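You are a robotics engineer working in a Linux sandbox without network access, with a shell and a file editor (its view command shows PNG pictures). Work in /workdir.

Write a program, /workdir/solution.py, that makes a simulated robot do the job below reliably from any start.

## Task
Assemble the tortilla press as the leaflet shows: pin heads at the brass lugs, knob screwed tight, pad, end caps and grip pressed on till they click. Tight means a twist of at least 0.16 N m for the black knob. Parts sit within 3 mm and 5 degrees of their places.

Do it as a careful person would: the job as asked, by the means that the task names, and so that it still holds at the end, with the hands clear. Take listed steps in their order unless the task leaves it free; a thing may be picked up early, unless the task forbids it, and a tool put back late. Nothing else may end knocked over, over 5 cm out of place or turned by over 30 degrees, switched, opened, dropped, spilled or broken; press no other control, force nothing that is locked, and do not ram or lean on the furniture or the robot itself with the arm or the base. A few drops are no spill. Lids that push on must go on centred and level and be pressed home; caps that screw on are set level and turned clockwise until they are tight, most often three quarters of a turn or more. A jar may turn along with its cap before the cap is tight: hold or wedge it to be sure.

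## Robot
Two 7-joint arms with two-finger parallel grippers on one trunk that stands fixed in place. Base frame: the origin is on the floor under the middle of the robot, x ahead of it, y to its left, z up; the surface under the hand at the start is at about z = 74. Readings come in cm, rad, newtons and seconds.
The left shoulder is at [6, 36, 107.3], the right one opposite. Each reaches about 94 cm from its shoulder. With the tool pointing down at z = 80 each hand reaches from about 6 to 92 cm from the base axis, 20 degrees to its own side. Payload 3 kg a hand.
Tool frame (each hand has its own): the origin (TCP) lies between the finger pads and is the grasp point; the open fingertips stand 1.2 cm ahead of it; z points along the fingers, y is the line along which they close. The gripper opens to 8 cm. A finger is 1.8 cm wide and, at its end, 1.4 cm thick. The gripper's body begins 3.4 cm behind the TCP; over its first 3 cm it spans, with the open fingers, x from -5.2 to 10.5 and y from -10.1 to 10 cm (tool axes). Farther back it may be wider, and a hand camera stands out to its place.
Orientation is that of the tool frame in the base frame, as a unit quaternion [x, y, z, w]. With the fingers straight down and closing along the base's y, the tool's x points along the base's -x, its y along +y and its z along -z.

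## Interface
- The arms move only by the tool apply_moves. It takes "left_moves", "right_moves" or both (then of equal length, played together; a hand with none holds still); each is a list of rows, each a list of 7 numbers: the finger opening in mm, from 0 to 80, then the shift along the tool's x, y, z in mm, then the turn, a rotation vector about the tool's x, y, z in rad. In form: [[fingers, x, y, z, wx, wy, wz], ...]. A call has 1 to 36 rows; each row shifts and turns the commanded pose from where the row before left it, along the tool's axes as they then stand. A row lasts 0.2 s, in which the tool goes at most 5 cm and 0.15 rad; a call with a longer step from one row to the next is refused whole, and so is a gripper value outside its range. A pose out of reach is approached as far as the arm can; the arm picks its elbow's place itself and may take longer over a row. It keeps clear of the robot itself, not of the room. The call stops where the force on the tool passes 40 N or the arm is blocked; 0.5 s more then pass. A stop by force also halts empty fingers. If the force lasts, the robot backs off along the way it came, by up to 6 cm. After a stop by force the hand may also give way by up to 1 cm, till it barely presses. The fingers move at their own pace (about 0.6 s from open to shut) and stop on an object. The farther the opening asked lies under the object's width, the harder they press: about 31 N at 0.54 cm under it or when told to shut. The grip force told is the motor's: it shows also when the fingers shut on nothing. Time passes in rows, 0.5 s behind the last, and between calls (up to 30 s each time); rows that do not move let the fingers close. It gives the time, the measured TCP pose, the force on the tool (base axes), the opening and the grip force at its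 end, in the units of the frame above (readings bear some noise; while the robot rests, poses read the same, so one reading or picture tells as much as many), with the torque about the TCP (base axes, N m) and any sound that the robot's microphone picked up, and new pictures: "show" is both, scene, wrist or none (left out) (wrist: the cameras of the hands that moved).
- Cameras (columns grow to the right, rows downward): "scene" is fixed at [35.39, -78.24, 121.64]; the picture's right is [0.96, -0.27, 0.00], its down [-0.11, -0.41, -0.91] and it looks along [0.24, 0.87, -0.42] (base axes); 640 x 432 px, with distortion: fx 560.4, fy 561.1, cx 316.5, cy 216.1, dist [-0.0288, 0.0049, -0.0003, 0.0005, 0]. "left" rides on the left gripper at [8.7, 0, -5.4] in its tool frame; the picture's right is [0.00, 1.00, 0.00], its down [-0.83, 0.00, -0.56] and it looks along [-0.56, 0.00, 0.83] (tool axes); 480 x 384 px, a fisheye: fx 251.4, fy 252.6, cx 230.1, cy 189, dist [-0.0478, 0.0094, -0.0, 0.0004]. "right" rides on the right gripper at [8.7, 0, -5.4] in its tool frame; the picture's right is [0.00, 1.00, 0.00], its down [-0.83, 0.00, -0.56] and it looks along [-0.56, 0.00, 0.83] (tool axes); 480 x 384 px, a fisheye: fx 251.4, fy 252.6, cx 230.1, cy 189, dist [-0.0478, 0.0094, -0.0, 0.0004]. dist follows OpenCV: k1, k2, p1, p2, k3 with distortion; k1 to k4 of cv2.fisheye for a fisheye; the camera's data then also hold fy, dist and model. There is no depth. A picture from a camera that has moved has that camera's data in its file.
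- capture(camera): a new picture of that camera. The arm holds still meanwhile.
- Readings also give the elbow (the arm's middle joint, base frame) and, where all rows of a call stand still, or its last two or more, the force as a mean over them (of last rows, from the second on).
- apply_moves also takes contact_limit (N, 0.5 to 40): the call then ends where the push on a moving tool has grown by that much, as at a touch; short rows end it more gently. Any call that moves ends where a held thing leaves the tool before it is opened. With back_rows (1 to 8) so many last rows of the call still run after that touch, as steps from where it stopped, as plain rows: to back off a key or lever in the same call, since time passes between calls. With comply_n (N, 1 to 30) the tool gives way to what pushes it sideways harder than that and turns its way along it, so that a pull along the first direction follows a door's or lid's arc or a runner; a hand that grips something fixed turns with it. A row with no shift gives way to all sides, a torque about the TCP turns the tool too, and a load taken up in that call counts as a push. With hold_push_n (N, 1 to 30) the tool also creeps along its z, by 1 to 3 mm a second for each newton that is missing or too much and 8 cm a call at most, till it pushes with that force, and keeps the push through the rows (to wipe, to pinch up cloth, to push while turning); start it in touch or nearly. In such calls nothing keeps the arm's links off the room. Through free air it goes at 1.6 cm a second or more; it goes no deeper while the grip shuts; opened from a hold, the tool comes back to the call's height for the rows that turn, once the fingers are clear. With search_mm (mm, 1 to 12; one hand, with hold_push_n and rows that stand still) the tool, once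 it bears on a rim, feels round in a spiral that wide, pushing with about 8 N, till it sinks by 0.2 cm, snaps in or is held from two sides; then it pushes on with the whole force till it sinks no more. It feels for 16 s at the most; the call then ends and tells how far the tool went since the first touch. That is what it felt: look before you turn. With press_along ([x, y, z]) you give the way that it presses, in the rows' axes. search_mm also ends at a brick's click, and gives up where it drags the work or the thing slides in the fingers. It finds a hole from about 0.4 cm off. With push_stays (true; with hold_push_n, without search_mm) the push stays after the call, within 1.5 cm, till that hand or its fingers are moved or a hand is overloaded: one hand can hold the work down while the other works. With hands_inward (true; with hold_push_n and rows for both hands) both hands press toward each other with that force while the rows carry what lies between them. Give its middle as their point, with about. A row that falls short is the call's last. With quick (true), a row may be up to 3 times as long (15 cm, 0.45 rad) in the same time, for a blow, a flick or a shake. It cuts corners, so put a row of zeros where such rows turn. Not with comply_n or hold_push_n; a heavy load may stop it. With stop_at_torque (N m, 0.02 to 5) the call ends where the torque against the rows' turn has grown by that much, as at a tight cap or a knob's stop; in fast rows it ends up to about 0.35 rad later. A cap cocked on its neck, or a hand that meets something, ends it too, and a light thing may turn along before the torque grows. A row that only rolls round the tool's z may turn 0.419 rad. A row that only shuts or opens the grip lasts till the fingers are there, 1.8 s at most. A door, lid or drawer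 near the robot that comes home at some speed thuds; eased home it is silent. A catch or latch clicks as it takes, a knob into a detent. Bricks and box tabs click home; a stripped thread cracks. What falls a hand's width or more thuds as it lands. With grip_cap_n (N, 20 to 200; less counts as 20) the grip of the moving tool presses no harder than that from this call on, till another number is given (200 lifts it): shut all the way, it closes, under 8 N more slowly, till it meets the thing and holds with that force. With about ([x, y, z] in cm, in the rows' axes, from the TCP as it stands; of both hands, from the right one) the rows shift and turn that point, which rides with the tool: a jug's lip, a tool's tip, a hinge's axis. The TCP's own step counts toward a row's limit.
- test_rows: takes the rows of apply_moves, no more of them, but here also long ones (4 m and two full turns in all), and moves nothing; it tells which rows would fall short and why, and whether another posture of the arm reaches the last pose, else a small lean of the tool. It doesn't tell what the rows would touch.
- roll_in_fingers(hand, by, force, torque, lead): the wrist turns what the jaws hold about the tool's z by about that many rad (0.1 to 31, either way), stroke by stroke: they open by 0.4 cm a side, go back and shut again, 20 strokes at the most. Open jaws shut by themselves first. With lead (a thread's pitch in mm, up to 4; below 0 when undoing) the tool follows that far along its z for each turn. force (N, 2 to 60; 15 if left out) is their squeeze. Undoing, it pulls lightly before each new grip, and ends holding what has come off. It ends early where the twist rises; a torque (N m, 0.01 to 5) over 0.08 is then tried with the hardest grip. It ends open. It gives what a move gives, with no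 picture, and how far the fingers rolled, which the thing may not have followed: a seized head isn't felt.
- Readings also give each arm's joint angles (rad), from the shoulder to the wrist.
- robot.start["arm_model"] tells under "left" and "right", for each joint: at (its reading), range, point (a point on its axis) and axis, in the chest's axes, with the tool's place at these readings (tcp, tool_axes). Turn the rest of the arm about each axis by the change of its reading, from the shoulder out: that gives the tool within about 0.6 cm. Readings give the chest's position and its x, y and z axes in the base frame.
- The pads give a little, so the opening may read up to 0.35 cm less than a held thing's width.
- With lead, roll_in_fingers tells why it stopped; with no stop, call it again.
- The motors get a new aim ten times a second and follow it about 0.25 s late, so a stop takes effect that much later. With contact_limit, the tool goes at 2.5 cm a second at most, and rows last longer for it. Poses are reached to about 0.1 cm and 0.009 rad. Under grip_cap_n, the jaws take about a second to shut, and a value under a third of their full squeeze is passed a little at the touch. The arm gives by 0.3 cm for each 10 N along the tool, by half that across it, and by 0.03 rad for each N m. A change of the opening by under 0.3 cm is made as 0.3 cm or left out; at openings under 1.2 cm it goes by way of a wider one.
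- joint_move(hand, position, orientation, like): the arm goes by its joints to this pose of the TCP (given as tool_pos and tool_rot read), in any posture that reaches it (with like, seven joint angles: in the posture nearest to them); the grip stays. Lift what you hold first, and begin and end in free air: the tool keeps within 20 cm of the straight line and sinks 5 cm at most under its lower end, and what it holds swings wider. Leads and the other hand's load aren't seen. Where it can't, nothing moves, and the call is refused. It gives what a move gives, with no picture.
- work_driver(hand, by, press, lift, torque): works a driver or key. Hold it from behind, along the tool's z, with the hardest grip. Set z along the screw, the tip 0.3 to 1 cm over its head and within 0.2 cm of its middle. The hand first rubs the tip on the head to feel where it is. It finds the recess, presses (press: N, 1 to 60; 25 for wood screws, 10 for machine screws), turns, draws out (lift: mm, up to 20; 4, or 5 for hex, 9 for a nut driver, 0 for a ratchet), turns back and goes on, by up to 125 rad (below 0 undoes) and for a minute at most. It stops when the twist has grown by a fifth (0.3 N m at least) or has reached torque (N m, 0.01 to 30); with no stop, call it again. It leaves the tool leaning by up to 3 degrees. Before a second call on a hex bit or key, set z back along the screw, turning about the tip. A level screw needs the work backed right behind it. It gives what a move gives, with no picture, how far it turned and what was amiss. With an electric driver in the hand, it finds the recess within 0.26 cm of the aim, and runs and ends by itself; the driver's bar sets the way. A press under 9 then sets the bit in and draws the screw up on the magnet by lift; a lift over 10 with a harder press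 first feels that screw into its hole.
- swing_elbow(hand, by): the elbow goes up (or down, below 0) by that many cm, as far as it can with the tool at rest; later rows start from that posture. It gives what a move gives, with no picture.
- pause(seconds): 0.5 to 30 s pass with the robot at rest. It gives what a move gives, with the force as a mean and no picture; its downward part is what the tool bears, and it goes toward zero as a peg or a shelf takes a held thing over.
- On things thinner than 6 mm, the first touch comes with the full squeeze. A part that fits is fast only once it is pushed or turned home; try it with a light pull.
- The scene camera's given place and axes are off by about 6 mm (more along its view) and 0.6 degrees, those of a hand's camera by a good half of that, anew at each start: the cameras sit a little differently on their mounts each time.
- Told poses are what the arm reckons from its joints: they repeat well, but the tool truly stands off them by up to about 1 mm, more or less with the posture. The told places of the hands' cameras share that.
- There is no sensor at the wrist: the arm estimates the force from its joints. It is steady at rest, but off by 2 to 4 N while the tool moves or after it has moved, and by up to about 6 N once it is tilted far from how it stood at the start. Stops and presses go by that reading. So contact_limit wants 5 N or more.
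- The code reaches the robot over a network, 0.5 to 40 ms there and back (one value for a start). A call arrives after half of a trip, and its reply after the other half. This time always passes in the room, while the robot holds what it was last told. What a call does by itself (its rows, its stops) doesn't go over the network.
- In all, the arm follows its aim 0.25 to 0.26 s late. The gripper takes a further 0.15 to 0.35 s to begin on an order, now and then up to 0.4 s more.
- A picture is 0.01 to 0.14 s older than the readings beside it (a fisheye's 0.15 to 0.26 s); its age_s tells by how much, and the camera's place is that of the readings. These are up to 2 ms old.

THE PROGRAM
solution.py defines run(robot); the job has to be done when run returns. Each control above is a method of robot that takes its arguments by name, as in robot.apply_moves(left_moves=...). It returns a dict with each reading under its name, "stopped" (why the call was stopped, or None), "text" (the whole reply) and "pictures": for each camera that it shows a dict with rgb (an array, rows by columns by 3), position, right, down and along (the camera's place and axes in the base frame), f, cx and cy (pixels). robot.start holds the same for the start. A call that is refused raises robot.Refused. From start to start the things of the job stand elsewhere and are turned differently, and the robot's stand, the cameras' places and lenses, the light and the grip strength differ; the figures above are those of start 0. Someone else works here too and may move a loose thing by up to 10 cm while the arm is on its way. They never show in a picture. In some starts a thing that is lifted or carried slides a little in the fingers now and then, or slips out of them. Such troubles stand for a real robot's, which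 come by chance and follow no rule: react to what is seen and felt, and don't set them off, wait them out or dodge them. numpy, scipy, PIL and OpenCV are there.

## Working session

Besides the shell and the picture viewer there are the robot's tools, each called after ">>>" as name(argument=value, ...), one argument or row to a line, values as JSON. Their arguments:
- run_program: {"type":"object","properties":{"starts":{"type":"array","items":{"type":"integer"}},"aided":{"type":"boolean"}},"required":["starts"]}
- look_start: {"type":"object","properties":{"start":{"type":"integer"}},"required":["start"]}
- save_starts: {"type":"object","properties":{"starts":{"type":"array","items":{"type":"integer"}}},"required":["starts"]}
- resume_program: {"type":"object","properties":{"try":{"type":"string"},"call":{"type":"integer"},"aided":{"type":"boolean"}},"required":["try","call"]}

Start 0 reads:
clock: 0.0
left_tool_pos: [61.93, 15.69, 103.9]
left_tool_rot: [0.0, 1.0, 0.0, 0.0]
left_contact_force: [0.0, 0.0, 0.0]
left_ft_torque: [0.0, 0.0, 0.0]
left_opening: 8.0
left_finger_force: 0.1
left_joint angles: [0.295, 0.169, 0.056, 1.936, -0.01, 1.037, 0.356]
left_elbow: [18.7, 31.59, 137.1]
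right_tool_pos: [54.2, -32.87, 107.35]
right_tool_rot: [0.001, 1.0, 0.0, 0.0]
right_contact_force: [0.0, 0.0, 0.0]
right_ft_torque: [0.0, 0.0, 0.0]
right_opening: 8.0
right_finger_force: 0.1
right_joint angles: [-0.017, -0.194, 0.079, 2.283, 0.017, 1.052, 0.052]
right_elbow: [8.0, -35.39, 139.9]
chest position: [0.01, 0.0, 107.3]
chest axes: [[1.0, 0.0, 0.0], [0.0, 1.0, 0.0], [0.0, 0.0, 1.0]]
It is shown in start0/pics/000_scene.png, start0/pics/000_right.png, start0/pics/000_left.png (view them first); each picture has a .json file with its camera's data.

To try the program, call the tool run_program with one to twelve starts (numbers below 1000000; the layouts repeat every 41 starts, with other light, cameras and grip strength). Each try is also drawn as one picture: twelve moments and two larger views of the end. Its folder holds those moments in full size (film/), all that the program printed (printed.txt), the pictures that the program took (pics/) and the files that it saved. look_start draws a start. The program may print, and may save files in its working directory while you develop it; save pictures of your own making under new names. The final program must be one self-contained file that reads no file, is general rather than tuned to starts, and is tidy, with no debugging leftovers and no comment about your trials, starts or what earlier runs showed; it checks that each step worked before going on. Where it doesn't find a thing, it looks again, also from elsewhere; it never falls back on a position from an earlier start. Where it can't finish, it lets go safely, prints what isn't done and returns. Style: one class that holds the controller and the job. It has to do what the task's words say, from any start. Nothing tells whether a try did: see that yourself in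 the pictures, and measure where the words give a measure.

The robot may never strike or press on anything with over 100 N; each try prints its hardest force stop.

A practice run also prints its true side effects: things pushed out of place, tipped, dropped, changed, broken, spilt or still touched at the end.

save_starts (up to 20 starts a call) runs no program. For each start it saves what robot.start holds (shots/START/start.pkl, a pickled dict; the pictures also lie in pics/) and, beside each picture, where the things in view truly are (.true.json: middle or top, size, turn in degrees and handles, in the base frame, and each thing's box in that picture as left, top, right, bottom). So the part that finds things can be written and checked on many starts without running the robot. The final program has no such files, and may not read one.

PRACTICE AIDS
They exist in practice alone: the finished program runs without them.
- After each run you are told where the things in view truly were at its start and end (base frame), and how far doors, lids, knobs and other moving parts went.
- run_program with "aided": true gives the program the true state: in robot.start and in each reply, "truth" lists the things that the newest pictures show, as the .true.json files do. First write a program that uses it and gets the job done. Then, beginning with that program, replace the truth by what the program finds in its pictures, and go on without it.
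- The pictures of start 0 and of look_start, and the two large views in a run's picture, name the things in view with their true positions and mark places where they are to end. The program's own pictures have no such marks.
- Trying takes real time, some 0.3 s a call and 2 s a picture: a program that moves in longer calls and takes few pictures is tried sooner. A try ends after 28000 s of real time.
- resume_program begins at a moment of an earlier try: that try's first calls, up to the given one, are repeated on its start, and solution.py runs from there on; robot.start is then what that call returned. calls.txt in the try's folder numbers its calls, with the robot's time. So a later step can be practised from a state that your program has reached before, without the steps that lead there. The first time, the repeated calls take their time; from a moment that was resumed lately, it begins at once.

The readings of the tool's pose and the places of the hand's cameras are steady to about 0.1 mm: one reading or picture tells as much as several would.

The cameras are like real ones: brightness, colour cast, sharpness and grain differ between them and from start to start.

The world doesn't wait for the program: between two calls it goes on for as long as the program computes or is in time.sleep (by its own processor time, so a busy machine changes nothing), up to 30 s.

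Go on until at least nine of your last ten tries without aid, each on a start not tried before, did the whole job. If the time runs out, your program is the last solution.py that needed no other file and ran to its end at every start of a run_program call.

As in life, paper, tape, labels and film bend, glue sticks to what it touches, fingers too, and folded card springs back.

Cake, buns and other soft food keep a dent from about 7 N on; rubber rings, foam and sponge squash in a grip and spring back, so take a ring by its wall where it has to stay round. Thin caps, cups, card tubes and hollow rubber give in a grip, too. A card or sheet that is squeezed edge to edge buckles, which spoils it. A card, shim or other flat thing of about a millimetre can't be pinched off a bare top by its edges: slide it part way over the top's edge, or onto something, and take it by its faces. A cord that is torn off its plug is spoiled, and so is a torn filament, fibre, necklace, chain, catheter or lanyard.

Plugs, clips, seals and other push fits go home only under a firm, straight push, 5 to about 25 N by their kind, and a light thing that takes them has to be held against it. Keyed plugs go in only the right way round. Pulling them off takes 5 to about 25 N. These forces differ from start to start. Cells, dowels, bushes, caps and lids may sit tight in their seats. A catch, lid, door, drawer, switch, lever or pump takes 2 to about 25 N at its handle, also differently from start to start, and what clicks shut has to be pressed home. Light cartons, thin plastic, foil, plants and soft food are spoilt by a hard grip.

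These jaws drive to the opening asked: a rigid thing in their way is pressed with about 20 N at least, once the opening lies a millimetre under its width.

```bash
cd /workdir; ls -laR . | head -50; cat start0/pics/*.json; nproc; free -g; python3 -c "import cv2, scipy, numpy; print(cv2.__version__, scipy.__version__, numpy.__version__)"; pip list 2>/dev/null
```

```text
.:
total 16
drwxr-xr-x  4 agent agent 4096 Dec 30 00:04 .
drwxr-xr-x 22 root  root  4096 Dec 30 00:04 ..
drwxr-xr-x  2 agent agent 4096 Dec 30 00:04 pics
drwxr-xr-x  3 agent agent 4096 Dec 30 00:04 start0

./pics:
total 8
drwxr-xr-x 2 agent agent 4096 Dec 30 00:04 .
drwxr-xr-x 4 agent agent 4096 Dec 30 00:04 ..

./start0:
total 12
drwxr-xr-x 3 agent agent 4096 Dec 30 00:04 .
drwxr-xr-x 4 agent agent 4096 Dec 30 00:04 ..
drwxr-xr-x 2 agent agent 4096 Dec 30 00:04 pics

./start0/pics:
total 892
drwxr-xr-x 2 agent agent   4096 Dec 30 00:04 .
drwxr-xr-x 3 agent agent   4096 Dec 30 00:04 ..
-rw-r--r-- 1 agent agent    266 Jan  1  1970 000_left.json
-rw-r--r-- 1 agent agent 240040 Jan  1  1970 000_left.png
-rw-r--r-- 1 agent agent    269 Jan  1  1970 000_right.json
-rw-r--r-- 1 agent agent 276032 Jan  1  1970 000_right.png
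-rw-r--r-- 1 agent agent    276 Jan  1  1970 000_scene.json
-rw-r--r-- 1 agent agent 372723 Jan  1  1970 000_scene.png
{"position": [53.34, 15.56, 109.3], "right": [0.0003, 1.0, -0.0004], "down": [0.827, -0.0001, 0.5622], "along": [0.5622, -0.0004, -0.827], "f": 251.4, "cx": 230.1, "cy": 189.0, "fy": 252.6, "dist": [-0.0478, 0.0094, -0.0, 0.0004], "model": "fisheye", "age_s": 0.227}{"position": [45.65, -32.73, 112.68], "right": [0.0024, 1.0, -0.0001], "down": [0.8266, -0.0019, 0.5627], "along": [0.5627, -0.0014, -0.8267], "f": 251.4, "cx": 230.1, "cy": 189.0, "fy": 252.6, "dist": [-0.0478, 0.0094, -0.0, 0.0004], "model": "fisheye", "age_s": 0.19}{"position": [35.39, -78.24, 121.64], "right": [0.9634, -0.2681, 0.0], "down": [-0.1134, -0.4076, -0.9061], "along": [0.2429, 0.8729, -0.4231], "f": 560.4, "cx": 316.5, "cy": 216.1, "fy": 561.1, "dist": [-0.0288, 0.0049, -0.0003, 0.0005, 0], "model": "radial", "age_s": 0.032}2
               total        used        free      shared  buff/cache   available
Mem:               3           0           3           0           0           3
Swap:              0           0           0
4.12.0 1.16.1 2.3.5
```

View /workdir/start0/pics/000_scene.png

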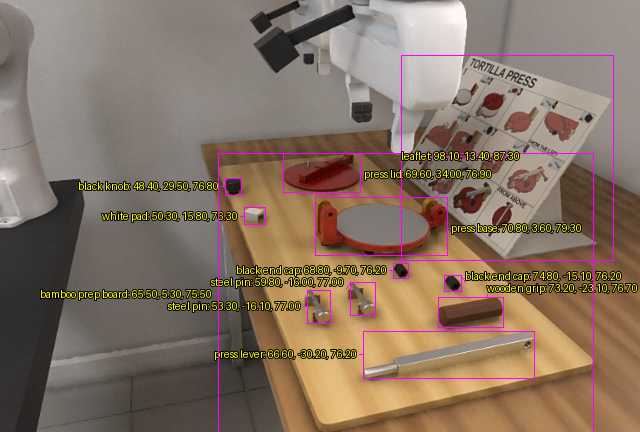

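View /workdir/start0/pics/000_left.png

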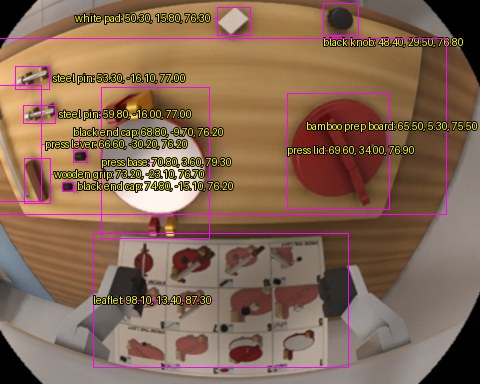

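View /workdir/start0/pics/000_right.png

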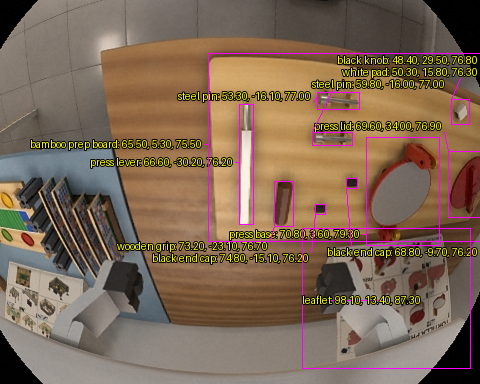

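>>> save_starts(
  starts=[0,1,2,3,4,5,6,7,8,9,10,11,12,13,14,15,16,17,18,19],
)

```text
shots/0: start.pkl, pics/000_scene.true.json, pics/000_right.true.json, pics/000_left.true.json
shots/1: start.pkl, pics/000_scene.true.json, pics/000_right.true.json, pics/000_left.true.json
shots/2: start.pkl, pics/000_scene.true.json, pics/000_right.true.json, pics/000_left.true.json
shots/3: start.pkl, pics/000_scene.true.json, pics/000_right.true.json, pics/000_left.true.json
shots/4: start.pkl, pics/000_scene.true.json, pics/000_right.true.json, pics/000_left.true.json
shots/5: start.pkl, pics/000_scene.true.json, pics/000_right.true.json, pics/000_left.true.json
shots/6: start.pkl, pics/000_scene.true.json, pics/000_right.true.json, pics/000_left.true.json
shots/7: start.pkl, pics/000_scene.true.json, pics/000_right.true.json, pics/000_left.true.json
shots/8: start.pkl, pics/000_scene.true.json, pics/000_right.true.json, pics/000_left.true.json
shots/9: start.pkl, pics/000_scene.true.json, pics/000_right.true.json, pics/000_left.true.json
shots/10: start.pkl, pics/000_scene.true.json, pics/000_right.true.json, pics/000_left.true.json
shots/11: start.pkl, pics/000_scene.true.json, pics/000_right.true.json, pics/000_left.true.json
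shots/12: start.pkl, pics/000_scene.true.json, pics/000_right.true.json, pics/000_left.true.json
shots/13: start.pkl, pics/000_scene.true.json, pics/000_right.true.json, pics/000_left.true.json
shots/14: start.pkl, pics/000_scene.true.json, pics/000_right.true.json, pics/000_left.true.json
shots/15: start.pkl, pics/000_scene.true.json, pics/000_right.true.json, pics/000_left.true.json
shots/16: start.pkl, pics/000_scene.true.json, pics/000_right.true.json, pics/000_left.true.json
shots/17: start.pkl, pics/000_scene.true.json, pics/000_right.true.json, pics/000_left.true.json
shots/18: start.pkl, pics/000_scene.true.json, pics/000_right.true.json, pics/000_left.true.json
shots/19: start.pkl, pics/000_scene.true.json, pics/000_right.true.json, pics/000_left.true.json
```

>>> look_start(
  start=1,
)

```text
clock: 0.0
left_tool_pos: [52.51, 25.9, 110.65]
left_tool_rot: [0.0, 1.0, 0.0, 0.0]
left_contact_force: [0.0, 0.0, 0.0]
left_ft_torque: [0.0, 0.0, 0.0]
left_opening: 8.0
left_finger_force: 0.1
left_joint angles: [0.117, -0.241, 0.089, 2.243, 0.023, 1.14, 0.195]
left_elbow: [6.3, 35.2, 139.91]
right_tool_pos: [63.91, -19.92, 103.62]
right_tool_rot: [-0.001, 1.0, 0.0, 0.0]
right_contact_force: [0.0, 0.0, 0.0]
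right_ft_torque: [0.0, 0.0, 0.0]
right_opening: 8.0
right_finger_force: 0.2
right_joint angles: [0.199, 0.188, 0.077, 1.916, -0.017, 1.037, 0.281]
right_elbow: [19.61, -32.61, 136.8]
chest position: [0.02, 0.0, 107.29]
chest axes: [[1.0, 0.0004, 0.0], [-0.0004, 1.0, 0.0], [0.0, 0.0, 1.0]]
pictures: runs/002_start1/pics/000_scene.png, runs/002_start1/pics/000_right.png, runs/002_start1/pics/000_left.png
```

```bash
cd /workdir; cat shots/0/pics/000_scene.true.json; echo; python3 -c "
import pickle
d=pickle.load(open('shots/0/start.pkl','rb'))
for k,v in d.items():
    if k=='pictures':
        for c,p in v.items(): print(c,{a:(b if a!='rgb' else b.shape) for a,b in p.items()})
    else: print(k,v)
"
```

```text
{"time_s": 0.0, "things": [{"name": "press base", "centre": [70.8, 3.6, 79.3], "size": [17.0, 23.2, 7.8], "yaw": 93.0, "tilt": 0, "foot_top_z": [75.4, 83.2], "box": [315, 197, 447, 255]}, {"name": "press lid", "centre": [69.6, 34.0, 76.9], "size": [17.0, 20.0, 3.0], "yaw": 127.0, "tilt": 0, "foot_top_z": [75.4, 78.4], "box": [283, 153, 360, 192]}, {"name": "press lever", "centre": [66.6, -30.2, 76.2], "size": [1.6, 1.6, 22.8], "yaw": -89.0, "tilt": 90, "foot_top_z": [75.4, 77.0], "box": [363, 331, 534, 378]}, {"name": "steel pin", "centre": [53.3, -16.1, 77.0], "size": [1.8, 1.8, 6.9], "yaw": -179.0, "tilt": 90, "foot_top_z": [75.9, 78.1], "box": [307, 290, 330, 323]}, {"name": "steel pin", "centre": [59.8, -16.0, 77.0], "size": [1.8, 1.8, 6.9], "yaw": -179.0, "tilt": 90, "foot_top_z": [75.9, 78.1], "box": [350, 282, 375, 315]}, {"name": "white pad", "centre": [50.3, 15.8, 76.3], "size": [2.3, 3.0, 1.8], "yaw": -135.0, "tilt": 0, "foot_top_z": [75.4, 77.2], "box": [244, 207, 265, 224]}, {"name": "black knob", "centre": [48.4, 29.5, 76.8], "size": [3.2, 3.2, 2.8],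 "yaw": -171.0, "tilt": 0, "foot_top_z": [75.4, 78.2], "box": [225, 178, 241, 195]}, {"name": "wooden grip", "centre": [73.2, -23.1, 76.7], "size": [2.6, 2.6, 8.5], "yaw": -89.0, "tilt": 90, "foot_top_z": [75.4, 78.0], "box": [438, 297, 503, 327]}, {"name": "black end cap", "centre": [68.8, -9.7, 76.2], "size": [1.6, 1.8, 1.8], "yaw": 90.0, "tilt": 90, "foot_top_z": [75.4, 77.0], "box": [393, 263, 408, 278]}, {"name": "black end cap", "centre": [74.8, -15.1, 76.2], "size": [1.6, 1.8, 1.8], "yaw": 90.0, "tilt": 90, "foot_top_z": [75.4, 77.0], "box": [444, 275, 461, 291]}, {"name": "bamboo prep board", "centre": [65.5, 5.3, 75.5], "size": [82.0, 36.0, 3.1], "yaw": -89.0, "tilt": 0, "foot_top_z": [74.0, 77.1], "box": [218, 153, 593, 432]}, {"name": "leaflet", "centre": [98.1, 13.4, 87.3], "size": [42.0, 19.3, 26.5], "yaw": -89.0, "tilt": 0, "foot_top_z": [74.0, 100.5], "box": [401, 55, 613, 260]}]}
stopped None
text clock: 0.0
left_tool_pos: [61.93, 15.69, 103.9]
left_tool_rot: [0.0, 1.0, 0.0, 0.0]
left_contact_force: [0.0, 0.0, 0.0]
left_ft_torque: [0.0, 0.0, 0.0]
left_opening: 8.0
left_finger_force: 0.1
left_joint angles: [0.295, 0.169, 0.056, 1.936, -0.01, 1.037, 0.356]
left_elbow: [18.7, 31.59, 137.1]
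right_tool_pos: [54.2, -32.87, 107.35]
right_tool_rot: [0.001, 1.0, 0.0, 0.0]
right_contact_force: [0.0, 0.0, 0.0]
right_ft_torque: [0.0, 0.0, 0.0]
right_opening: 8.0
right_finger_force: 0.1
right_joint angles: [-0.017, -0.194, 0.079, 2.283, 0.017, 1.052, 0.052]
right_elbow: [8.0, -35.39, 139.9]
chest position: [0.01, 0.0, 107.3]
chest axes: [[1.0, 0.0, 0.0], [0.0, 1.0, 0.0], [0.0, 0.0, 1.0]]
clock 0.0
left_tool_pos [61.93, 15.69, 103.9]
left_tool_rot [0.0, 1.0, 0.0, 0.0]
left_contact_force [0.0, 0.0, 0.0]
left_ft_torque [0.0, 0.0, 0.0]
left_opening 8.0
left_finger_force 0.1
left_joint angles [0.295, 0.169, 0.056, 1.936, -0.01, 1.037, 0.356]
left_elbow [18.7, 31.59, 137.1]
right_tool_pos [54.2, -32.87, 107.35]
right_tool_rot [0.001, 1.0, 0.0, 0.0]
right_contact_force [0.0, 0.0, 0.0]
right_ft_torque [0.0, 0.0, 0.0]
right_opening 8.0
right_finger_force 0.1
right_joint angles [-0.017, -0.194, 0.079, 2.283, 0.017, 1.052, 0.052]
right_elbow [8.0, -35.39, 139.9]
chest position [0.01, 0.0, 107.3]
chest axes [[1.0, 0.0, 0.0], [0.0, 1.0, 0.0], [0.0, 0.0, 1.0]]
scene {'position': array([ 35.39, -78.24, 121.64]), 'right': array([ 0.9634, -0.2681,  0.    ]), 'down': array([-0.1134, -0.4076, -0.9061]), 'along': array([ 0.2429,  0.8729, -0.4231]), 'f': 560.4, 'cx': 316.5, 'cy': 216.1, 'fy': 561.1, 'dist': array([-0.0288,  0.0049, -0.0003,  0.0005,  0.    ]), 'model': 'radial', 'age_s': 0.032, 'rgb': (432, 640, 3)}
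right {'position': array([ 45.65, -32.73, 112.68]), 'right': array([ 2.4e-03,  1.0e+00, -1.0e-04]), 'down': array([ 0.8266, -0.0019,  0.5627]), 'along': array([ 0.5627, -0.0014, -0.8267]), 'f': 251.4, 'cx': 230.1, 'cy': 189.0, 'fy': 252.6, 'dist': array([-0.0478,  0.0094, -0.    ,  0.0004]), 'model': 'fisheye', 'age_s': 0.19, 'rgb': (384, 480, 3)}
left {'position': array([ 53.34,  15.56, 109.3 ]), 'right': array([ 3.e-04,  1.e+00, -4.e-04]), 'down': array([ 8.270e-01, -1.000e-04,  5.622e-01]), 'along': array([ 5.622e-01, -4.000e-04, -8.270e-01]), 'f': 251.4, 'cx': 230.1, 'cy': 189.0, 'fy': 252.6, 'dist': array([-0.0478,  0.0094, -0.    ,  0.0004]), 'model': 'fisheye', 'age_s': 0.227, 'rgb': (384, 480, 3)}
arm_model {'left': {'at': [0.29566, 0.17, 0.05515, 1.93487, -0.01082, 1.03707, 0.35605], 'range': [[-2.86234, 2.86234], [-1.72788, 1.72788], [-2.86234, 2.86234], [0.10472, 3.03687], [-2.86234, 2.86234], [-0.57596, 3.12414], [-3.64774, 2.07694]], 'point': [[6.0, 36.0, 0.0], [6.0, 36.0, 0.0], [11.12, 34.44, 31.14], [18.75, 31.64, 29.75], [53.7, 18.75, 17.31], [53.7, 18.75, 17.31], [61.95, 15.69, 6.61]], 'axis': [[0.0, 0.0, -1.0], [0.2914, 0.9566, 0.0], [-0.1619, 0.0493, -0.9856], [0.343, 0.9393, -0.0093], [-0.807, 0.2998, 0.5089], [0.3482, 0.9374, 0.0], [0.0001, 0.0, 1.0]], 'slides': [False, False, False, False, False, False, False], 'tcp': [61.95, 15.69, -3.39], 'tool_axes': [[-1.0, -0.0004, 0.0001], [-0.0004, 1.0, 0.0], [-0.0001, 0.0, -1.0]]}, 'right': {'at': [-0.01798, -0.19391, 0.07924, 2.28254, 0.0178, 1.05208, 0.05271], 'range': [[-2.86234, 2.86234], [-1.72788, 1.72788], [-2.86234, 2.86234], [0.10472, 3.03687], [-2.86234, 2.86234], [-0.57596, 3.12414], [-3.64774, 2.07694]], 'point': [[6.0, -36.0, 0.0], [6.0, -36.0, 0.0], [-0.09, -35.89, 31.01], [7.99, -35.38, 32.59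], [45.38, -33.33, 20.73], [45.38, -33.33, 20.73], [54.17, -32.88, 10.04]], 'axis': [[0.0, 0.0, 1.0], [0.018, 0.9998, 0.0], [-0.1927, 0.0035, 0.9813], [-0.0597, 0.9981, -0.0152], [0.8675, 0.0443, -0.4954], [-0.0509, 0.9987, 0.0003], [0.0005, 0.0003, -1.0]], 'slides': [False, False, False, False, False, False, False], 'tcp': [54.18, -32.88, 0.04], 'tool_axes': [[-1.0, 0.0018, -0.0005], [0.0018, 1.0, 0.0003], [0.0005, 0.0003, -1.0]]}}
```

View /workdir/runs/002_start1/pics/000_scene.png

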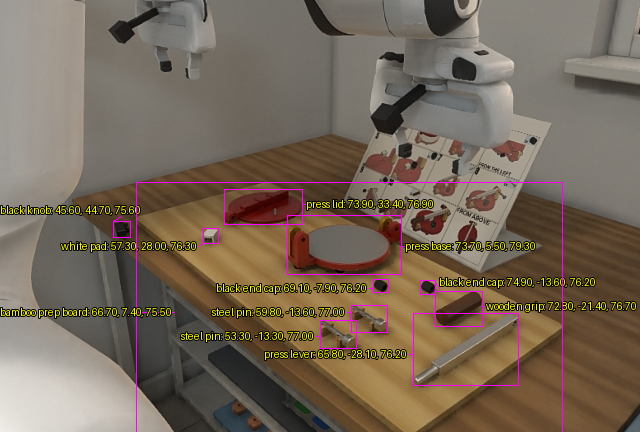

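```bash
cd /workdir; cat > tab.py <<'E'
import json,glob,pickle,sys
for s in range(0,41):
    seen={}
    try: d=pickle.load(open(f'shots/{s}/start.pkl','rb'))
    except: continue
    print('---',s, d['left_tool_pos'], d['right_tool_pos'], d['pictures']['scene']['position'], d['chest position'])
    for c in ['scene','left','right']:
        for t in json.load(open(f'shots/{s}/pics/000_{c}.true.json'))['things']:
            seen[(t['name'],tuple(t['centre']))]=t
    for k,t in seen.items():
        print('   ',t['name'],t['centre'],t['size'],t['yaw'],t['tilt'],t['foot_top_z'])
E
python3 tab.py | head -150
python3 - <<'E'
from PIL import Image
for part in range(2):
    W=Image.new('RGB',(640*3,432*3))
    for i in range(9):
        W.paste(Image.open(f'/workdir/shots/{part*9+i+2}/pics/000_scene.png'),((i%3)*640,(i//3)*432))
    W.save(f'/workdir/m{part}.png')
E
```

```text
--- 0 [61.93, 15.69, 103.9] [54.2, -32.87, 107.35] [ 35.39 -78.24 121.64] [0.01, 0.0, 107.3]
    press base [70.8, 3.6, 79.3] [17.0, 23.2, 7.8] 93.0 0 [75.4, 83.2]
    press lid [69.6, 34.0, 76.9] [17.0, 20.0, 3.0] 127.0 0 [75.4, 78.4]
    press lever [66.6, -30.2, 76.2] [1.6, 1.6, 22.8] -89.0 90 [75.4, 77.0]
    steel pin [53.3, -16.1, 77.0] [1.8, 1.8, 6.9] -179.0 90 [75.9, 78.1]
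    steel pin [59.8, -16.0, 77.0] [1.8, 1.8, 6.9] -179.0 90 [75.9, 78.1]
    white pad [50.3, 15.8, 76.3] [2.3, 3.0, 1.8] -135.0 0 [75.4, 77.2]
    black knob [48.4, 29.5, 76.8] [3.2, 3.2, 2.8] -171.0 0 [75.4, 78.2]
    wooden grip [73.2, -23.1, 76.7] [2.6, 2.6, 8.5] -89.0 90 [75.4, 78.0]
    black end cap [68.8, -9.7, 76.2] [1.6, 1.8, 1.8] 90.0 90 [75.4, 77.0]
    black end cap [74.8, -15.1, 76.2] [1.6, 1.8, 1.8] 90.0 90 [75.4, 77.0]
    bamboo prep board [65.5, 5.3, 75.5] [82.0, 36.0, 3.1] -89.0 0 [74.0, 77.1]
    leaflet [98.1, 13.4, 87.3] [42.0, 19.3, 26.5] -89.0 0 [74.0, 100.5]
--- 1 [52.51, 25.9, 110.65] [63.91, -19.92, 103.62] [  4.93 -63.31 127.36] [0.02, 0.0, 107.29]
    press base [73.7, 5.5, 79.3] [17.0, 23.2, 7.8] 78.0 0 [75.4, 83.2]
    press lid [73.9, 33.4, 76.9] [17.0, 20.0, 3.0] -83.0 0 [75.4, 78.4]
    press lever [65.8, -28.1, 76.2] [1.6, 1.6, 22.8] -92.0 90 [75.4, 77.0]
    steel pin [53.3, -13.3, 77.0] [1.8, 1.8, 6.9] 178.0 90 [75.9, 78.1]
    steel pin [59.8, -13.6, 77.0] [1.8, 1.8, 6.9] 178.0 90 [75.9, 78.1]
    white pad [57.3, 28.0, 76.3] [2.3, 3.0, 1.8] 129.0 0 [75.4, 77.2]
    black knob [45.6, 44.7, 75.6] [3.2, 3.2, 2.8] 77.0 90 [73.7, 77.5]
    wooden grip [72.8, -21.4, 76.7] [2.6, 2.6, 8.5] -92.0 90 [75.4, 78.0]
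    black end cap [69.1, -7.9, 76.2] [1.6, 1.8, 1.8] 86.0 90 [75.4, 77.0]
    black end cap [74.9, -13.6, 76.2] [1.6, 1.8, 1.8] 86.0 90 [75.4, 77.0]
    bamboo prep board [66.7, 7.4, 75.5] [82.0, 36.0, 3.1] -92.0 0 [74.0, 77.1]
--- 2 [52.8, 29.77, 109.74] [60.03, -21.61, 109.79] [ 41.48 -75.2  110.03] [-0.0, -0.01, 107.3]
    press base [59.4, 6.6, 79.3] [17.0, 23.2, 7.8] -1.0 0 [75.4, 83.2]
    press lid [75.3, 40.7, 76.9] [17.0, 20.0, 3.0] -26.0 0 [75.4, 78.4]
    press lever [71.3, -25.9, 76.2] [1.6, 1.6, 22.8] -90.0 90 [75.4, 77.0]
    steel pin [58.2, -11.8, 77.0] [1.8, 1.8, 6.9] -180.0 90 [75.9, 78.1]
    steel pin [64.7, -11.7, 77.0] [1.8, 1.8, 6.9] -180.0 90 [75.9, 78.1]
    white pad [53.6, 23.3, 76.3] [2.3, 3.0, 1.8] -17.0 0 [75.4, 77.2]
    black knob [57.3, 36.4, 76.8] [3.2, 3.2, 2.8] -71.0 0 [75.4, 78.2]
    wooden grip [78.0, -18.9, 76.7] [2.6, 2.6, 8.5] -90.0 90 [75.4, 78.0]
    black end cap [73.7, -5.5, 76.2] [1.6, 1.8, 1.8] 92.0 90 [75.4, 77.0]
    black end cap [79.7, -11.0, 76.2] [1.6, 1.8, 1.8] 92.0 90 [75.4, 77.0]
    bamboo prep board [70.6, 9.5, 75.5] [82.0, 36.0, 3.1] -90.0 0 [74.0, 77.1]
--- 3 [48.31, 4.04, 102.38] [50.26, -31.3, 104.77] [ 25.4  -87.76 128.08] [-0.0, 0.01, 107.3]
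    press base [63.3, -6.3, 79.3] [17.0, 23.2, 7.8] -89.0 0 [75.4, 83.2]
    press lid [64.2, 13.8, 76.9] [17.0, 20.0, 3.0] -93.0 0 [75.4, 78.4]
    press lever [62.4, -41.8, 76.2] [1.6, 1.6, 22.8] -89.0 90 [75.4, 77.0]
    steel pin [49.1, -27.8, 77.0] [1.8, 1.8, 6.9] -179.0 90 [75.9, 78.1]
    steel pin [55.6, -27.7, 77.0] [1.8, 1.8, 6.9] -179.0 90 [75.9, 78.1]
    white pad [47.2, 1.6, 76.3] [2.3, 3.0, 1.8] -39.0 0 [75.4, 77.2]
    black knob [46.9, 21.2, 76.8] [3.2, 3.2, 2.8] 94.0 0 [75.4, 78.2]
    wooden grip [69.1, -34.7, 76.7] [2.6, 2.6, 8.5] -89.0 90 [75.4, 78.0]
    black end cap [64.6, -21.4, 76.2] [1.6, 1.8, 1.8] 90.0 90 [75.4, 77.0]
    black end cap [70.7, -26.8, 76.2] [1.6, 1.8, 1.8] 90.0 90 [75.4, 77.0]
    bamboo prep board [61.3, -6.3, 75.5] [82.0, 36.0, 3.1] -89.0 0 [74.0, 77.1]
--- 4 [64.26, 23.88, 101.08] [55.08, -20.88, 101.59] [ 47.57  44.58 182.16] [0.01, -0.01, 107.3]
    press base [67.9, 6.9, 79.3] [17.0, 23.2, 7.8] -91.0 0 [75.4, 83.2]
    press lid [73.5, 32.8, 76.9] [17.0, 20.0, 3.0] 129.0 0 [75.4, 78.4]
    press lever [65.5, -28.5, 76.2] [1.6, 1.6, 22.8] -91.0 90 [75.4, 77.0]
    steel pin [52.8, -13.9, 77.0] [1.8, 1.8, 6.9] 179.0 90 [75.9, 78.1]
    steel pin [59.3, -14.1, 77.0] [1.8, 1.8, 6.9] 179.0 90 [75.9, 78.1]
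    white pad [52.5, 19.8, 76.3] [2.3, 3.0, 1.8] -5.0 0 [75.4, 77.2]
    black knob [57.6, 52.6, 75.5] [3.2, 3.2, 2.8] 1.0 90 [73.6, 77.5]
    wooden grip [72.4, -21.7, 76.7] [2.6, 2.6, 8.5] -91.0 90 [75.4, 78.0]
    black end cap [68.5, -8.2, 76.2] [1.6, 1.8, 1.8] 88.0 90 [75.4, 77.0]
    black end cap [74.3, -13.8, 76.2] [1.6, 1.8, 1.8] 88.0 90 [75.4, 77.0]
    bamboo prep board [65.9, 7.0, 75.5] [82.0, 36.0, 3.1] -91.0 0 [74.0, 77.1]
    leaflet [101.0, 9.5, 87.3] [42.0, 19.3, 26.5] -98.0 0 [74.0, 100.5]
--- 5 [50.63, 10.31, 106.65] [46.14, -31.78, 107.72] [  1.68 -90.58 158.42] [0.01, 0.0, 107.29]
    press base [70.7, -2.2, 79.3] [17.0, 23.2, 7.8] 111.0 0 [75.4, 83.2]
    press lid [72.7, 22.0, 76.9] [17.0, 20.0, 3.0] 95.0 0 [75.4, 78.4]
    press lever [66.7, -40.1, 76.2] [1.6, 1.6, 22.8] -90.0 90 [75.4, 77.0]
    steel pin [53.6, -25.9, 77.0] [1.8, 1.8, 6.9] -180.0 90 [75.9, 78.1]
    steel pin [60.1, -25.8, 77.0] [1.8, 1.8, 6.9] -180.0 90 [75.9, 78.1]
    white pad [46.0, 9.8, 75.1] [2.3, 3.0, 1.8] -178.0 90 [74.0, 76.3]
    black knob [54.0, 20.6, 76.8] [3.2, 3.2, 2.8] 54.0 0 [75.4, 78.2]
    wooden grip [73.4, -33.0, 76.7] [2.6, 2.6, 8.5] -90.0 90 [75.4, 78.0]
    black end cap [69.1, -19.6, 76.2] [1.6, 1.8, 1.8] 89.0 90 [75.4, 77.0]
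    black end cap [75.1, -25.1, 76.2] [1.6, 1.8, 1.8] 89.0 90 [75.4, 77.0]
    bamboo prep board [66.1, -4.6, 75.5] [82.0, 36.0, 3.1] -90.0 0 [74.0, 77.1]
--- 6 [40.59, 6.04, 108.38] [54.07, -42.57, 107.46] [ 39.73  26.42 180.15] [0.02, -0.01, 107.31]
    press base [69.9, -7.0, 79.3] [17.0, 23.2, 7.8] -104.0 0 [75.4, 83.2]
    press lid [76.3, 14.6, 76.9] [17.0, 20.0, 3.0] -88.0 0 [75.4, 78.4]
    press lever [65.9, -42.1, 76.2] [1.6, 1.6, 22.8] -90.0 90 [75.4, 77.0]
    steel pin [52.8, -27.9, 77.0] [1.8, 1.8, 6.9] -180.0 90 [75.9, 78.1]
    steel pin [59.3, -27.9, 77.0] [1.8, 1.8, 6.9] -180.0 90 [75.9, 78.1]
    white pad [52.7, 1.2, 76.3] [2.3, 3.0, 1.8] -167.0 0 [75.4, 77.2]
    black knob [51.4, 31.7, 76.8] [3.2, 3.2, 2.8] 38.0 0 [75.4, 78.2]
    wooden grip [72.6, -35.1, 76.7] [2.6, 2.6, 8.5] -90.0 90 [75.4, 78.0]
    black end cap [68.3, -21.7, 76.2] [1.6, 1.8, 1.8] 89.0 90 [75.4, 77.0]
    black end cap [74.3, -27.1, 76.2] [1.6, 1.8, 1.8] 89.0 90 [75.4, 77.0]
    bamboo prep board [65.3, -6.6, 75.5] [82.0, 36.0, 3.1] -90.0 0 [74.0, 77.1]
--- 7 [48.5, 0.81, 105.99] [48.25, -50.33, 109.19] [ -3.93 -66.62 146.65] [-0.0, 0.0, 107.3]
    press base [43.4, -11.3, 79.3] [17.0, 23.2, 7.8] -9.0 0 [75.4, 83.2]
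    press lid [54.3, 22.1, 76.9] [17.0, 20.0, 3.0] 98.0 0 [75.4, 78.4]
    press lever [51.9, -48.6, 76.2] [1.6, 1.6, 22.8] -90.0 90 [75.4, 77.0]
    steel pin [38.8, -34.4, 77.0] [1.8, 1.8, 6.9] -180.0 90 [75.9, 78.1]
    steel pin [45.3, -34.3, 77.0] [1.8, 1.8, 6.9] -180.0 90 [75.9, 78.1]
    white pad [31.4, 9.1, 75.1] [2.3, 3.0, 1.8] -167.0 90 [74.0, 76.3]
    black knob [40.0, 15.3, 76.8] [3.2, 3.2, 2.8] -80.0 0 [75.4, 78.2]
    wooden grip [58.7, -41.5, 76.7] [2.6, 2.6, 8.5] -90.0 90 [75.4, 78.0]
    black end cap [54.4, -28.2, 76.2] [1.6, 1.8, 1.8] 91.0 90 [75.4, 77.0]
    black end cap [60.4, -33.6, 76.2] [1.6, 1.8, 1.8] 91.0 90 [75.4, 77.0]
    bamboo prep board [51.3, -13.1, 75.5] [82.0, 36.0, 3.1] -90.0 0 [74.0, 77.1]
    short stadium wall [67.0, -74.5, 77.7] [19.6, 0.6, 5.8] 0.0 0 [74.8, 80.6]
    leaflet [84.1, -12.7, 87.3] [42.0, 19.3, 26.5] -90.0 0 [74.0, 100.5]
--- 8 [63.05, 17.78, 111.55] [48.18, -33.72, 101.47] [  -1.1  -100.69  154.  ] [-0.0, 0.01, 107.31]
    press base [72.6, -6.1, 79.3] [17.0, 23.2, 7.8] -103.0 0 [75.4, 83.2]
    press lid [64.4, 20.7, 76.9] [17.0, 20.0, 3.0] -177.0 0 [75.4, 78.4]
    press lever [67.9, -42.8, 76.2] [1.6, 1.6, 22.8] -88.0 90 [75.4, 77.0]
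    steel pin [54.3, -29.0, 77.0] [1.8, 1.8, 6.9] -178.0 90 [75.9, 78.1]
    steel pin [60.8, -28.8, 77.0] [1.8, 1.8, 6.9] -178.0 90 [75.9, 78.1]
    white pad [54.3, 1.8, 76.3] [2.3, 3.0, 1.8] 32.0 0 [75.4, 77.2]
    black knob [49.4, 22.8, 76.8] [3.2, 3.2, 2.8] 23.0 0 [75.4, 78.2]
    wooden grip [74.4, -35.6, 76.7] [2.6, 2.6, 8.5] -88.0 90 [75.4, 78.0]
    black end cap [69.7, -22.3, 76.2] [1.6, 1.8, 1.8] 91.0 90 [75.4, 77.0]
    black end cap [75.9, -27.6, 76.2] [1.6, 1.8, 1.8] 91.0 90 [75.4, 77.0]
    bamboo prep board [66.1, -7.4, 75.5] [82.0, 36.0, 3.1] -88.0 0 [74.0, 77.1]
--- 9 [57.67, 24.72, 100.83] [54.8, -25.36, 105.91] [  5.21 -58.03 140.29] [-0.0, -0.0, 107.31]
    press base [57.2, 8.2, 79.3] [17.0, 23.2, 7.8] -91.0 0 [75.4, 83.2]
    press lid [61.3, 29.6, 76.9] [17.0, 20.0, 3.0] 76.0 0 [75.4, 78.4]
    press lever [55.2, -27.3, 76.2] [1.6, 1.6, 22.8] -91.0 90 [75.4, 77.0]
    steel pin [42.3, -12.8, 77.0] [1.8, 1.8, 6.9] 179.0 90 [75.9, 78.1]
    steel pin [48.8, -12.9, 77.0] [1.8, 1.8, 6.9] 179.0 90 [75.9, 78.1]
    white pad [39.1, 28.5, 76.3] [2.3, 3.0, 1.8] 50.0 0 [75.4, 77.2]
    black knob [44.8, 45.8, 76.8] [3.2, 3.2, 2.8] -143.0 0 [75.4, 78.2]
    wooden grip [62.1, -20.4, 76.7] [2.6, 2.6, 8.5] -91.0 90 [75.4, 78.0]
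    black end cap [58.0, -6.9, 76.2] [1.6, 1.8, 1.8] 89.0 90 [75.4, 77.0]
    black end cap [63.9, -12.5, 76.2] [1.6, 1.8, 1.8] 89.0 90 [75.4, 77.0]
    bamboo prep board [55.2, 8.2, 75.5] [82.0, 36.0, 3.1] -91.0 0 [74.0, 77.1]
    leaflet [89.5, 14.4, 87.3] [42.0, 19.3, 26.5] -95.0 0 [74.0, 100.5]
--- 10 [54.86, 10.74, 109.94] [55.57, -33.5, 102.73] [ 26.93  20.15 221.21] [-0.0, -0.0, 107.3]
    press base [67.5, -3.0, 79.3] [17.0, 23.2, 7.8] -90.0 0 [75.4, 83.2]
    press lid [76.2, 20.1, 76.9] [17.0, 20.0, 3.0] 12.0 0 [75.4, 78.4]
    press lever [66.0, -38.5, 76.2] [1.6, 1.6, 22.8] -90.0 90 [75.4, 77.0]
    steel pin [52.9, -24.2, 77.0] [1.8, 1.8, 6.9] -180.0 90 [75.9, 78.1]
    steel pin [59.4, -24.2, 77.0] [1.8, 1.8, 6.9] -180.0 90 [75.9, 78.1]
    white pad [48.8, 6.4, 76.3] [2.3, 3.0, 1.8] -46.0 0 [75.4, 77.2]
    black knob [49.4, 35.4, 76.8] [3.2, 3.2, 2.8] -34.0 0 [75.4, 78.2]
    wooden grip [72.8, -31.5, 76.7] [2.6, 2.6, 8.5] -90.0 90 [75.4, 78.0]
    black end cap [68.5, -18.1, 76.2] [1.6, 1.8, 1.8] 89.0 90 [75.4, 77.0]
    black end cap [74.5, -23.6, 76.2] [1.6, 1.8, 1.8] 89.0 90 [75.4, 77.0]
    bamboo prep board [65.5, -3.0, 75.5] [82.0, 36.0, 3.1] -90.0 0 [74.0, 77.1]
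--- 11 [60.2, 28.03, 110.18] [51.47, -15.79, 104.7] [ 26.04 -62.13 148.07] [-0.0, 0.01, 107.29]
    press base [59.8, 10.5, 79.3] [17.0, 23.2, 7.8] -83.0 0 [75.4, 83.2]
    press lid [63.3, 37.9, 76.9] [17.0, 20.0, 3.0] 147.0 0 [75.4, 78.4]
    press lever [58.5, -27.0, 76.2] [1.6, 1.6, 22.8] -89.0 90 [75.4, 77.0]
    steel pin [45.0, -13.1, 77.0] [1.8, 1.8, 6.9] -179.0 90 [75.9, 78.1]
    steel pin [51.5, -12.9, 77.0] [1.8, 1.8, 6.9] -179.0 90 [75.9, 78.1]
    white pad [43.0, 28.9, 76.3] [2.3, 3.0, 1.8] 120.0 0 [75.4, 77.2]
    black knob [38.8, 37.4, 76.8] [3.2, 3.2, 2.8] 145.0 0 [75.4, 78.2]
    wooden grip [65.0, -19.8, 76.7] [2.6, 2.6, 8.5] -89.0 90 [75.4, 78.0]
    black end cap [60.5, -6.5, 76.2] [1.6, 1.8, 1.8] 91.0 90 [75.4, 77.0]
    black end cap [66.6, -11.9, 76.2] [1.6, 1.8, 1.8] 91.0 90 [75.4, 77.0]
    bamboo prep board [57.1, 8.5, 75.5] [82.0, 36.0, 3.1] -89.0 0 [74.0, 77.1]
--- 12 [61.21, 21.32, 110.49] [45.97, -33.5, 104.51] [ 36.5  -48.29 167.11] [-0.0, 0.0, 107.29]Exception ignored on flushing sys.stdout:
BrokenPipeError: [Errno 32] Broken pipe
```

View /workdir/m0.png

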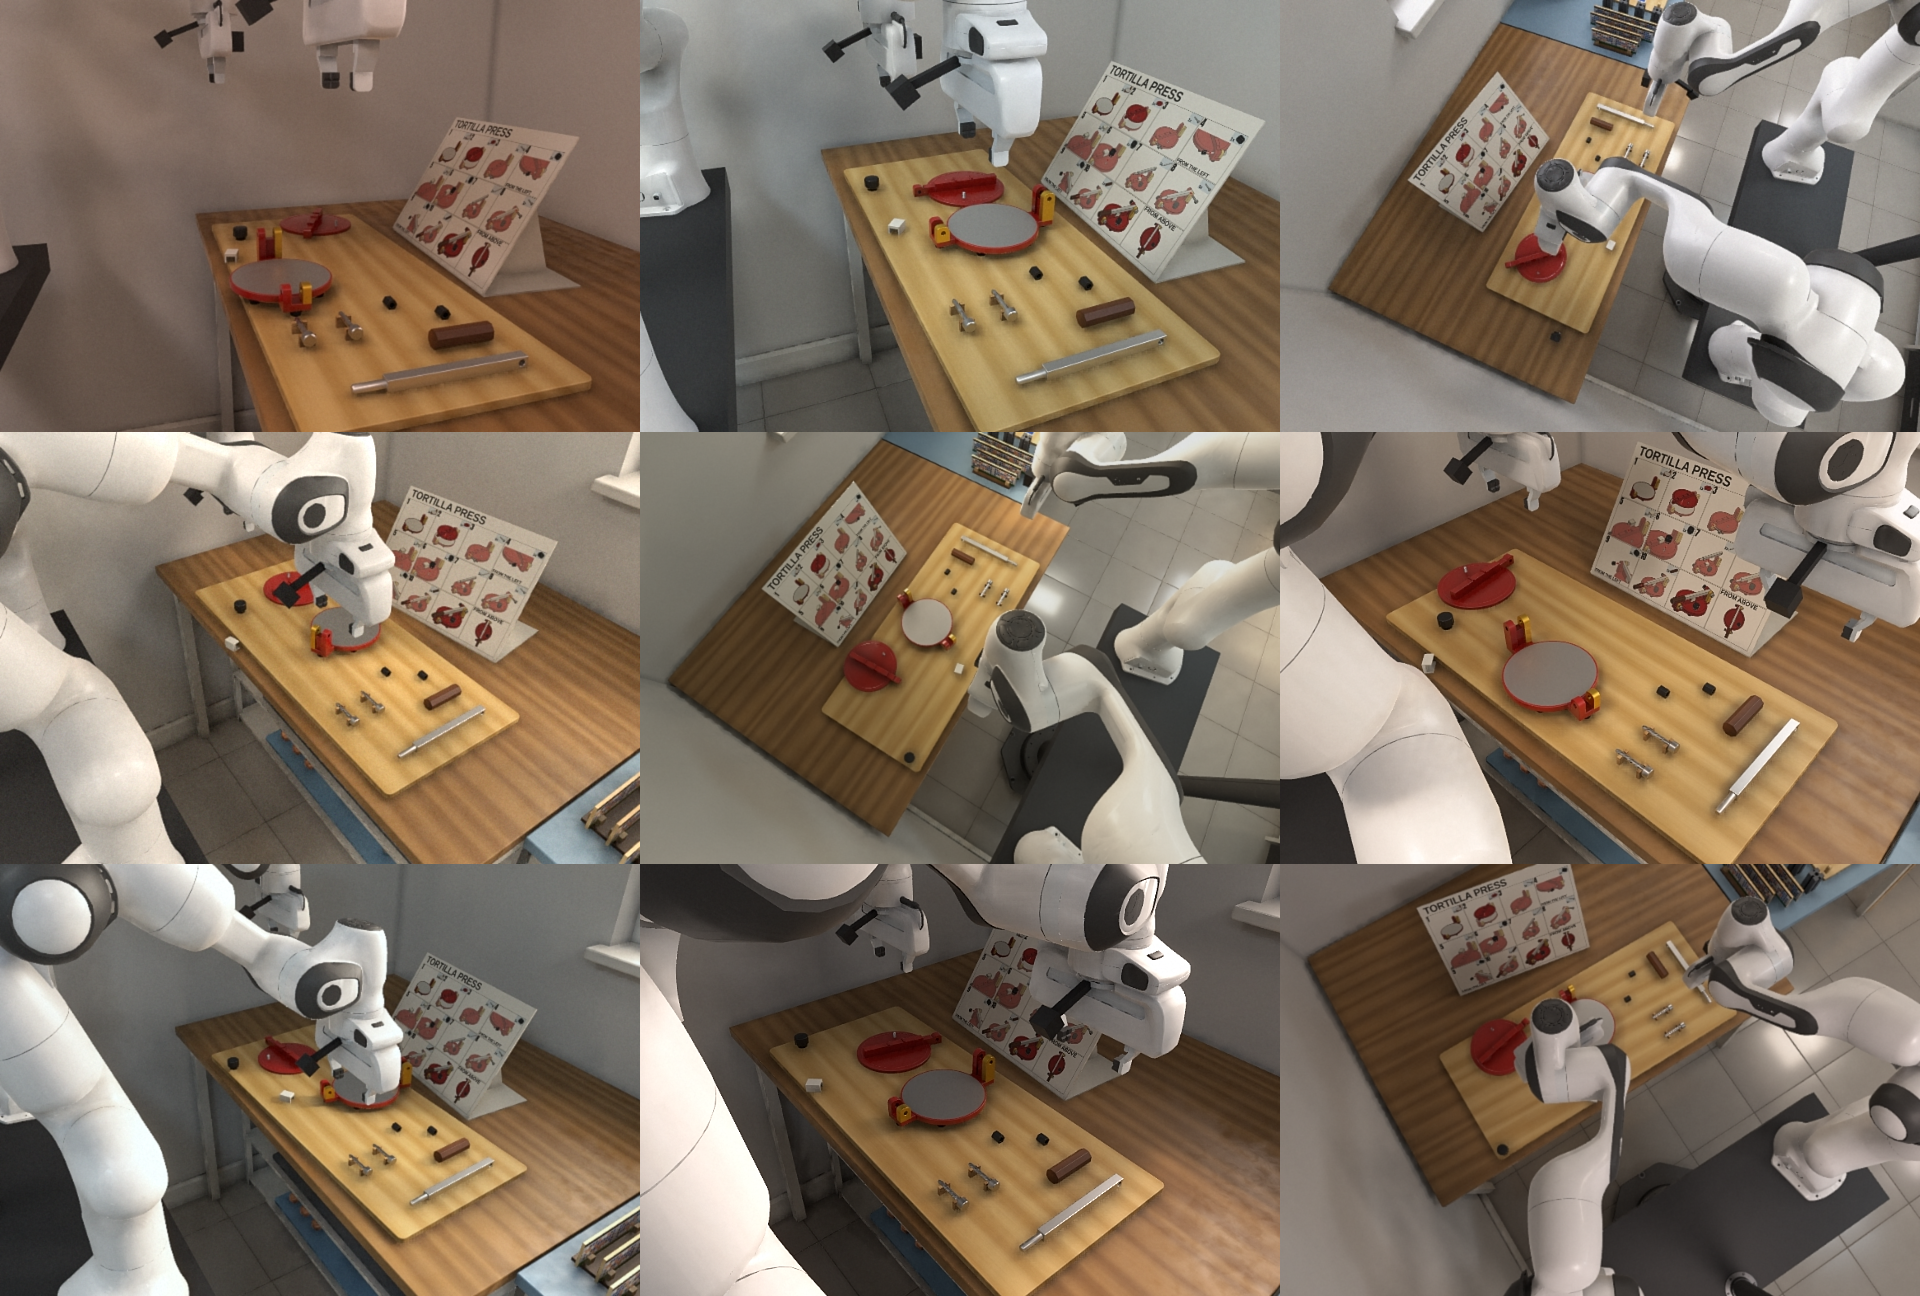

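>>> save_starts(
  starts=[20,21,22,23,24,25,26,27,28,29,30,31,32,33,34,35,36,37,38,39],
)

```text
shots/20: start.pkl, pics/000_scene.true.json, pics/000_right.true.json, pics/000_left.true.json
shots/21: start.pkl, pics/000_scene.true.json, pics/000_right.true.json, pics/000_left.true.json
shots/22: start.pkl, pics/000_scene.true.json, pics/000_right.true.json, pics/000_left.true.json
shots/23: start.pkl, pics/000_scene.true.json, pics/000_right.true.json, pics/000_left.true.json
shots/24: start.pkl, pics/000_scene.true.json, pics/000_right.true.json, pics/000_left.true.json
shots/25: start.pkl, pics/000_scene.true.json, pics/000_right.true.json, pics/000_left.true.json
shots/26: start.pkl, pics/000_scene.true.json, pics/000_right.true.json, pics/000_left.true.json
shots/27: start.pkl, pics/000_scene.true.json, pics/000_right.true.json, pics/000_left.true.json
shots/28: start.pkl, pics/000_scene.true.json, pics/000_right.true.json, pics/000_left.true.json
shots/29: start.pkl, pics/000_scene.true.json, pics/000_right.true.json, pics/000_left.true.json
shots/30: start.pkl, pics/000_scene.true.json, pics/000_right.true.json, pics/000_left.true.json
shots/31: start.pkl, pics/000_scene.true.json, pics/000_right.true.json, pics/000_left.true.json
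shots/32: start.pkl, pics/000_scene.true.json, pics/000_right.true.json, pics/000_left.true.json
shots/33: start.pkl, pics/000_scene.true.json, pics/000_right.true.json, pics/000_left.true.json
shots/34: start.pkl, pics/000_scene.true.json, pics/000_right.true.json, pics/000_left.true.json
shots/35: start.pkl, pics/000_scene.true.json, pics/000_right.true.json, pics/000_left.true.json
shots/36: start.pkl, pics/000_scene.true.json, pics/000_right.true.json, pics/000_left.true.json
shots/37: start.pkl, pics/000_scene.true.json, pics/000_right.true.json, pics/000_left.true.json
shots/38: start.pkl, pics/000_scene.true.json, pics/000_right.true.json, pics/000_left.true.json
shots/39: start.pkl, pics/000_scene.true.json, pics/000_right.true.json, pics/000_left.true.json
```

>>> save_starts(
  starts=[40,41,42],
)

```text
shots/40: start.pkl, pics/000_scene.true.json, pics/000_right.true.json, pics/000_left.true.json
shots/41: start.pkl, pics/000_scene.true.json, pics/000_right.true.json, pics/000_left.true.json
shots/42: start.pkl, pics/000_scene.true.json, pics/000_right.true.json, pics/000_left.true.json
```

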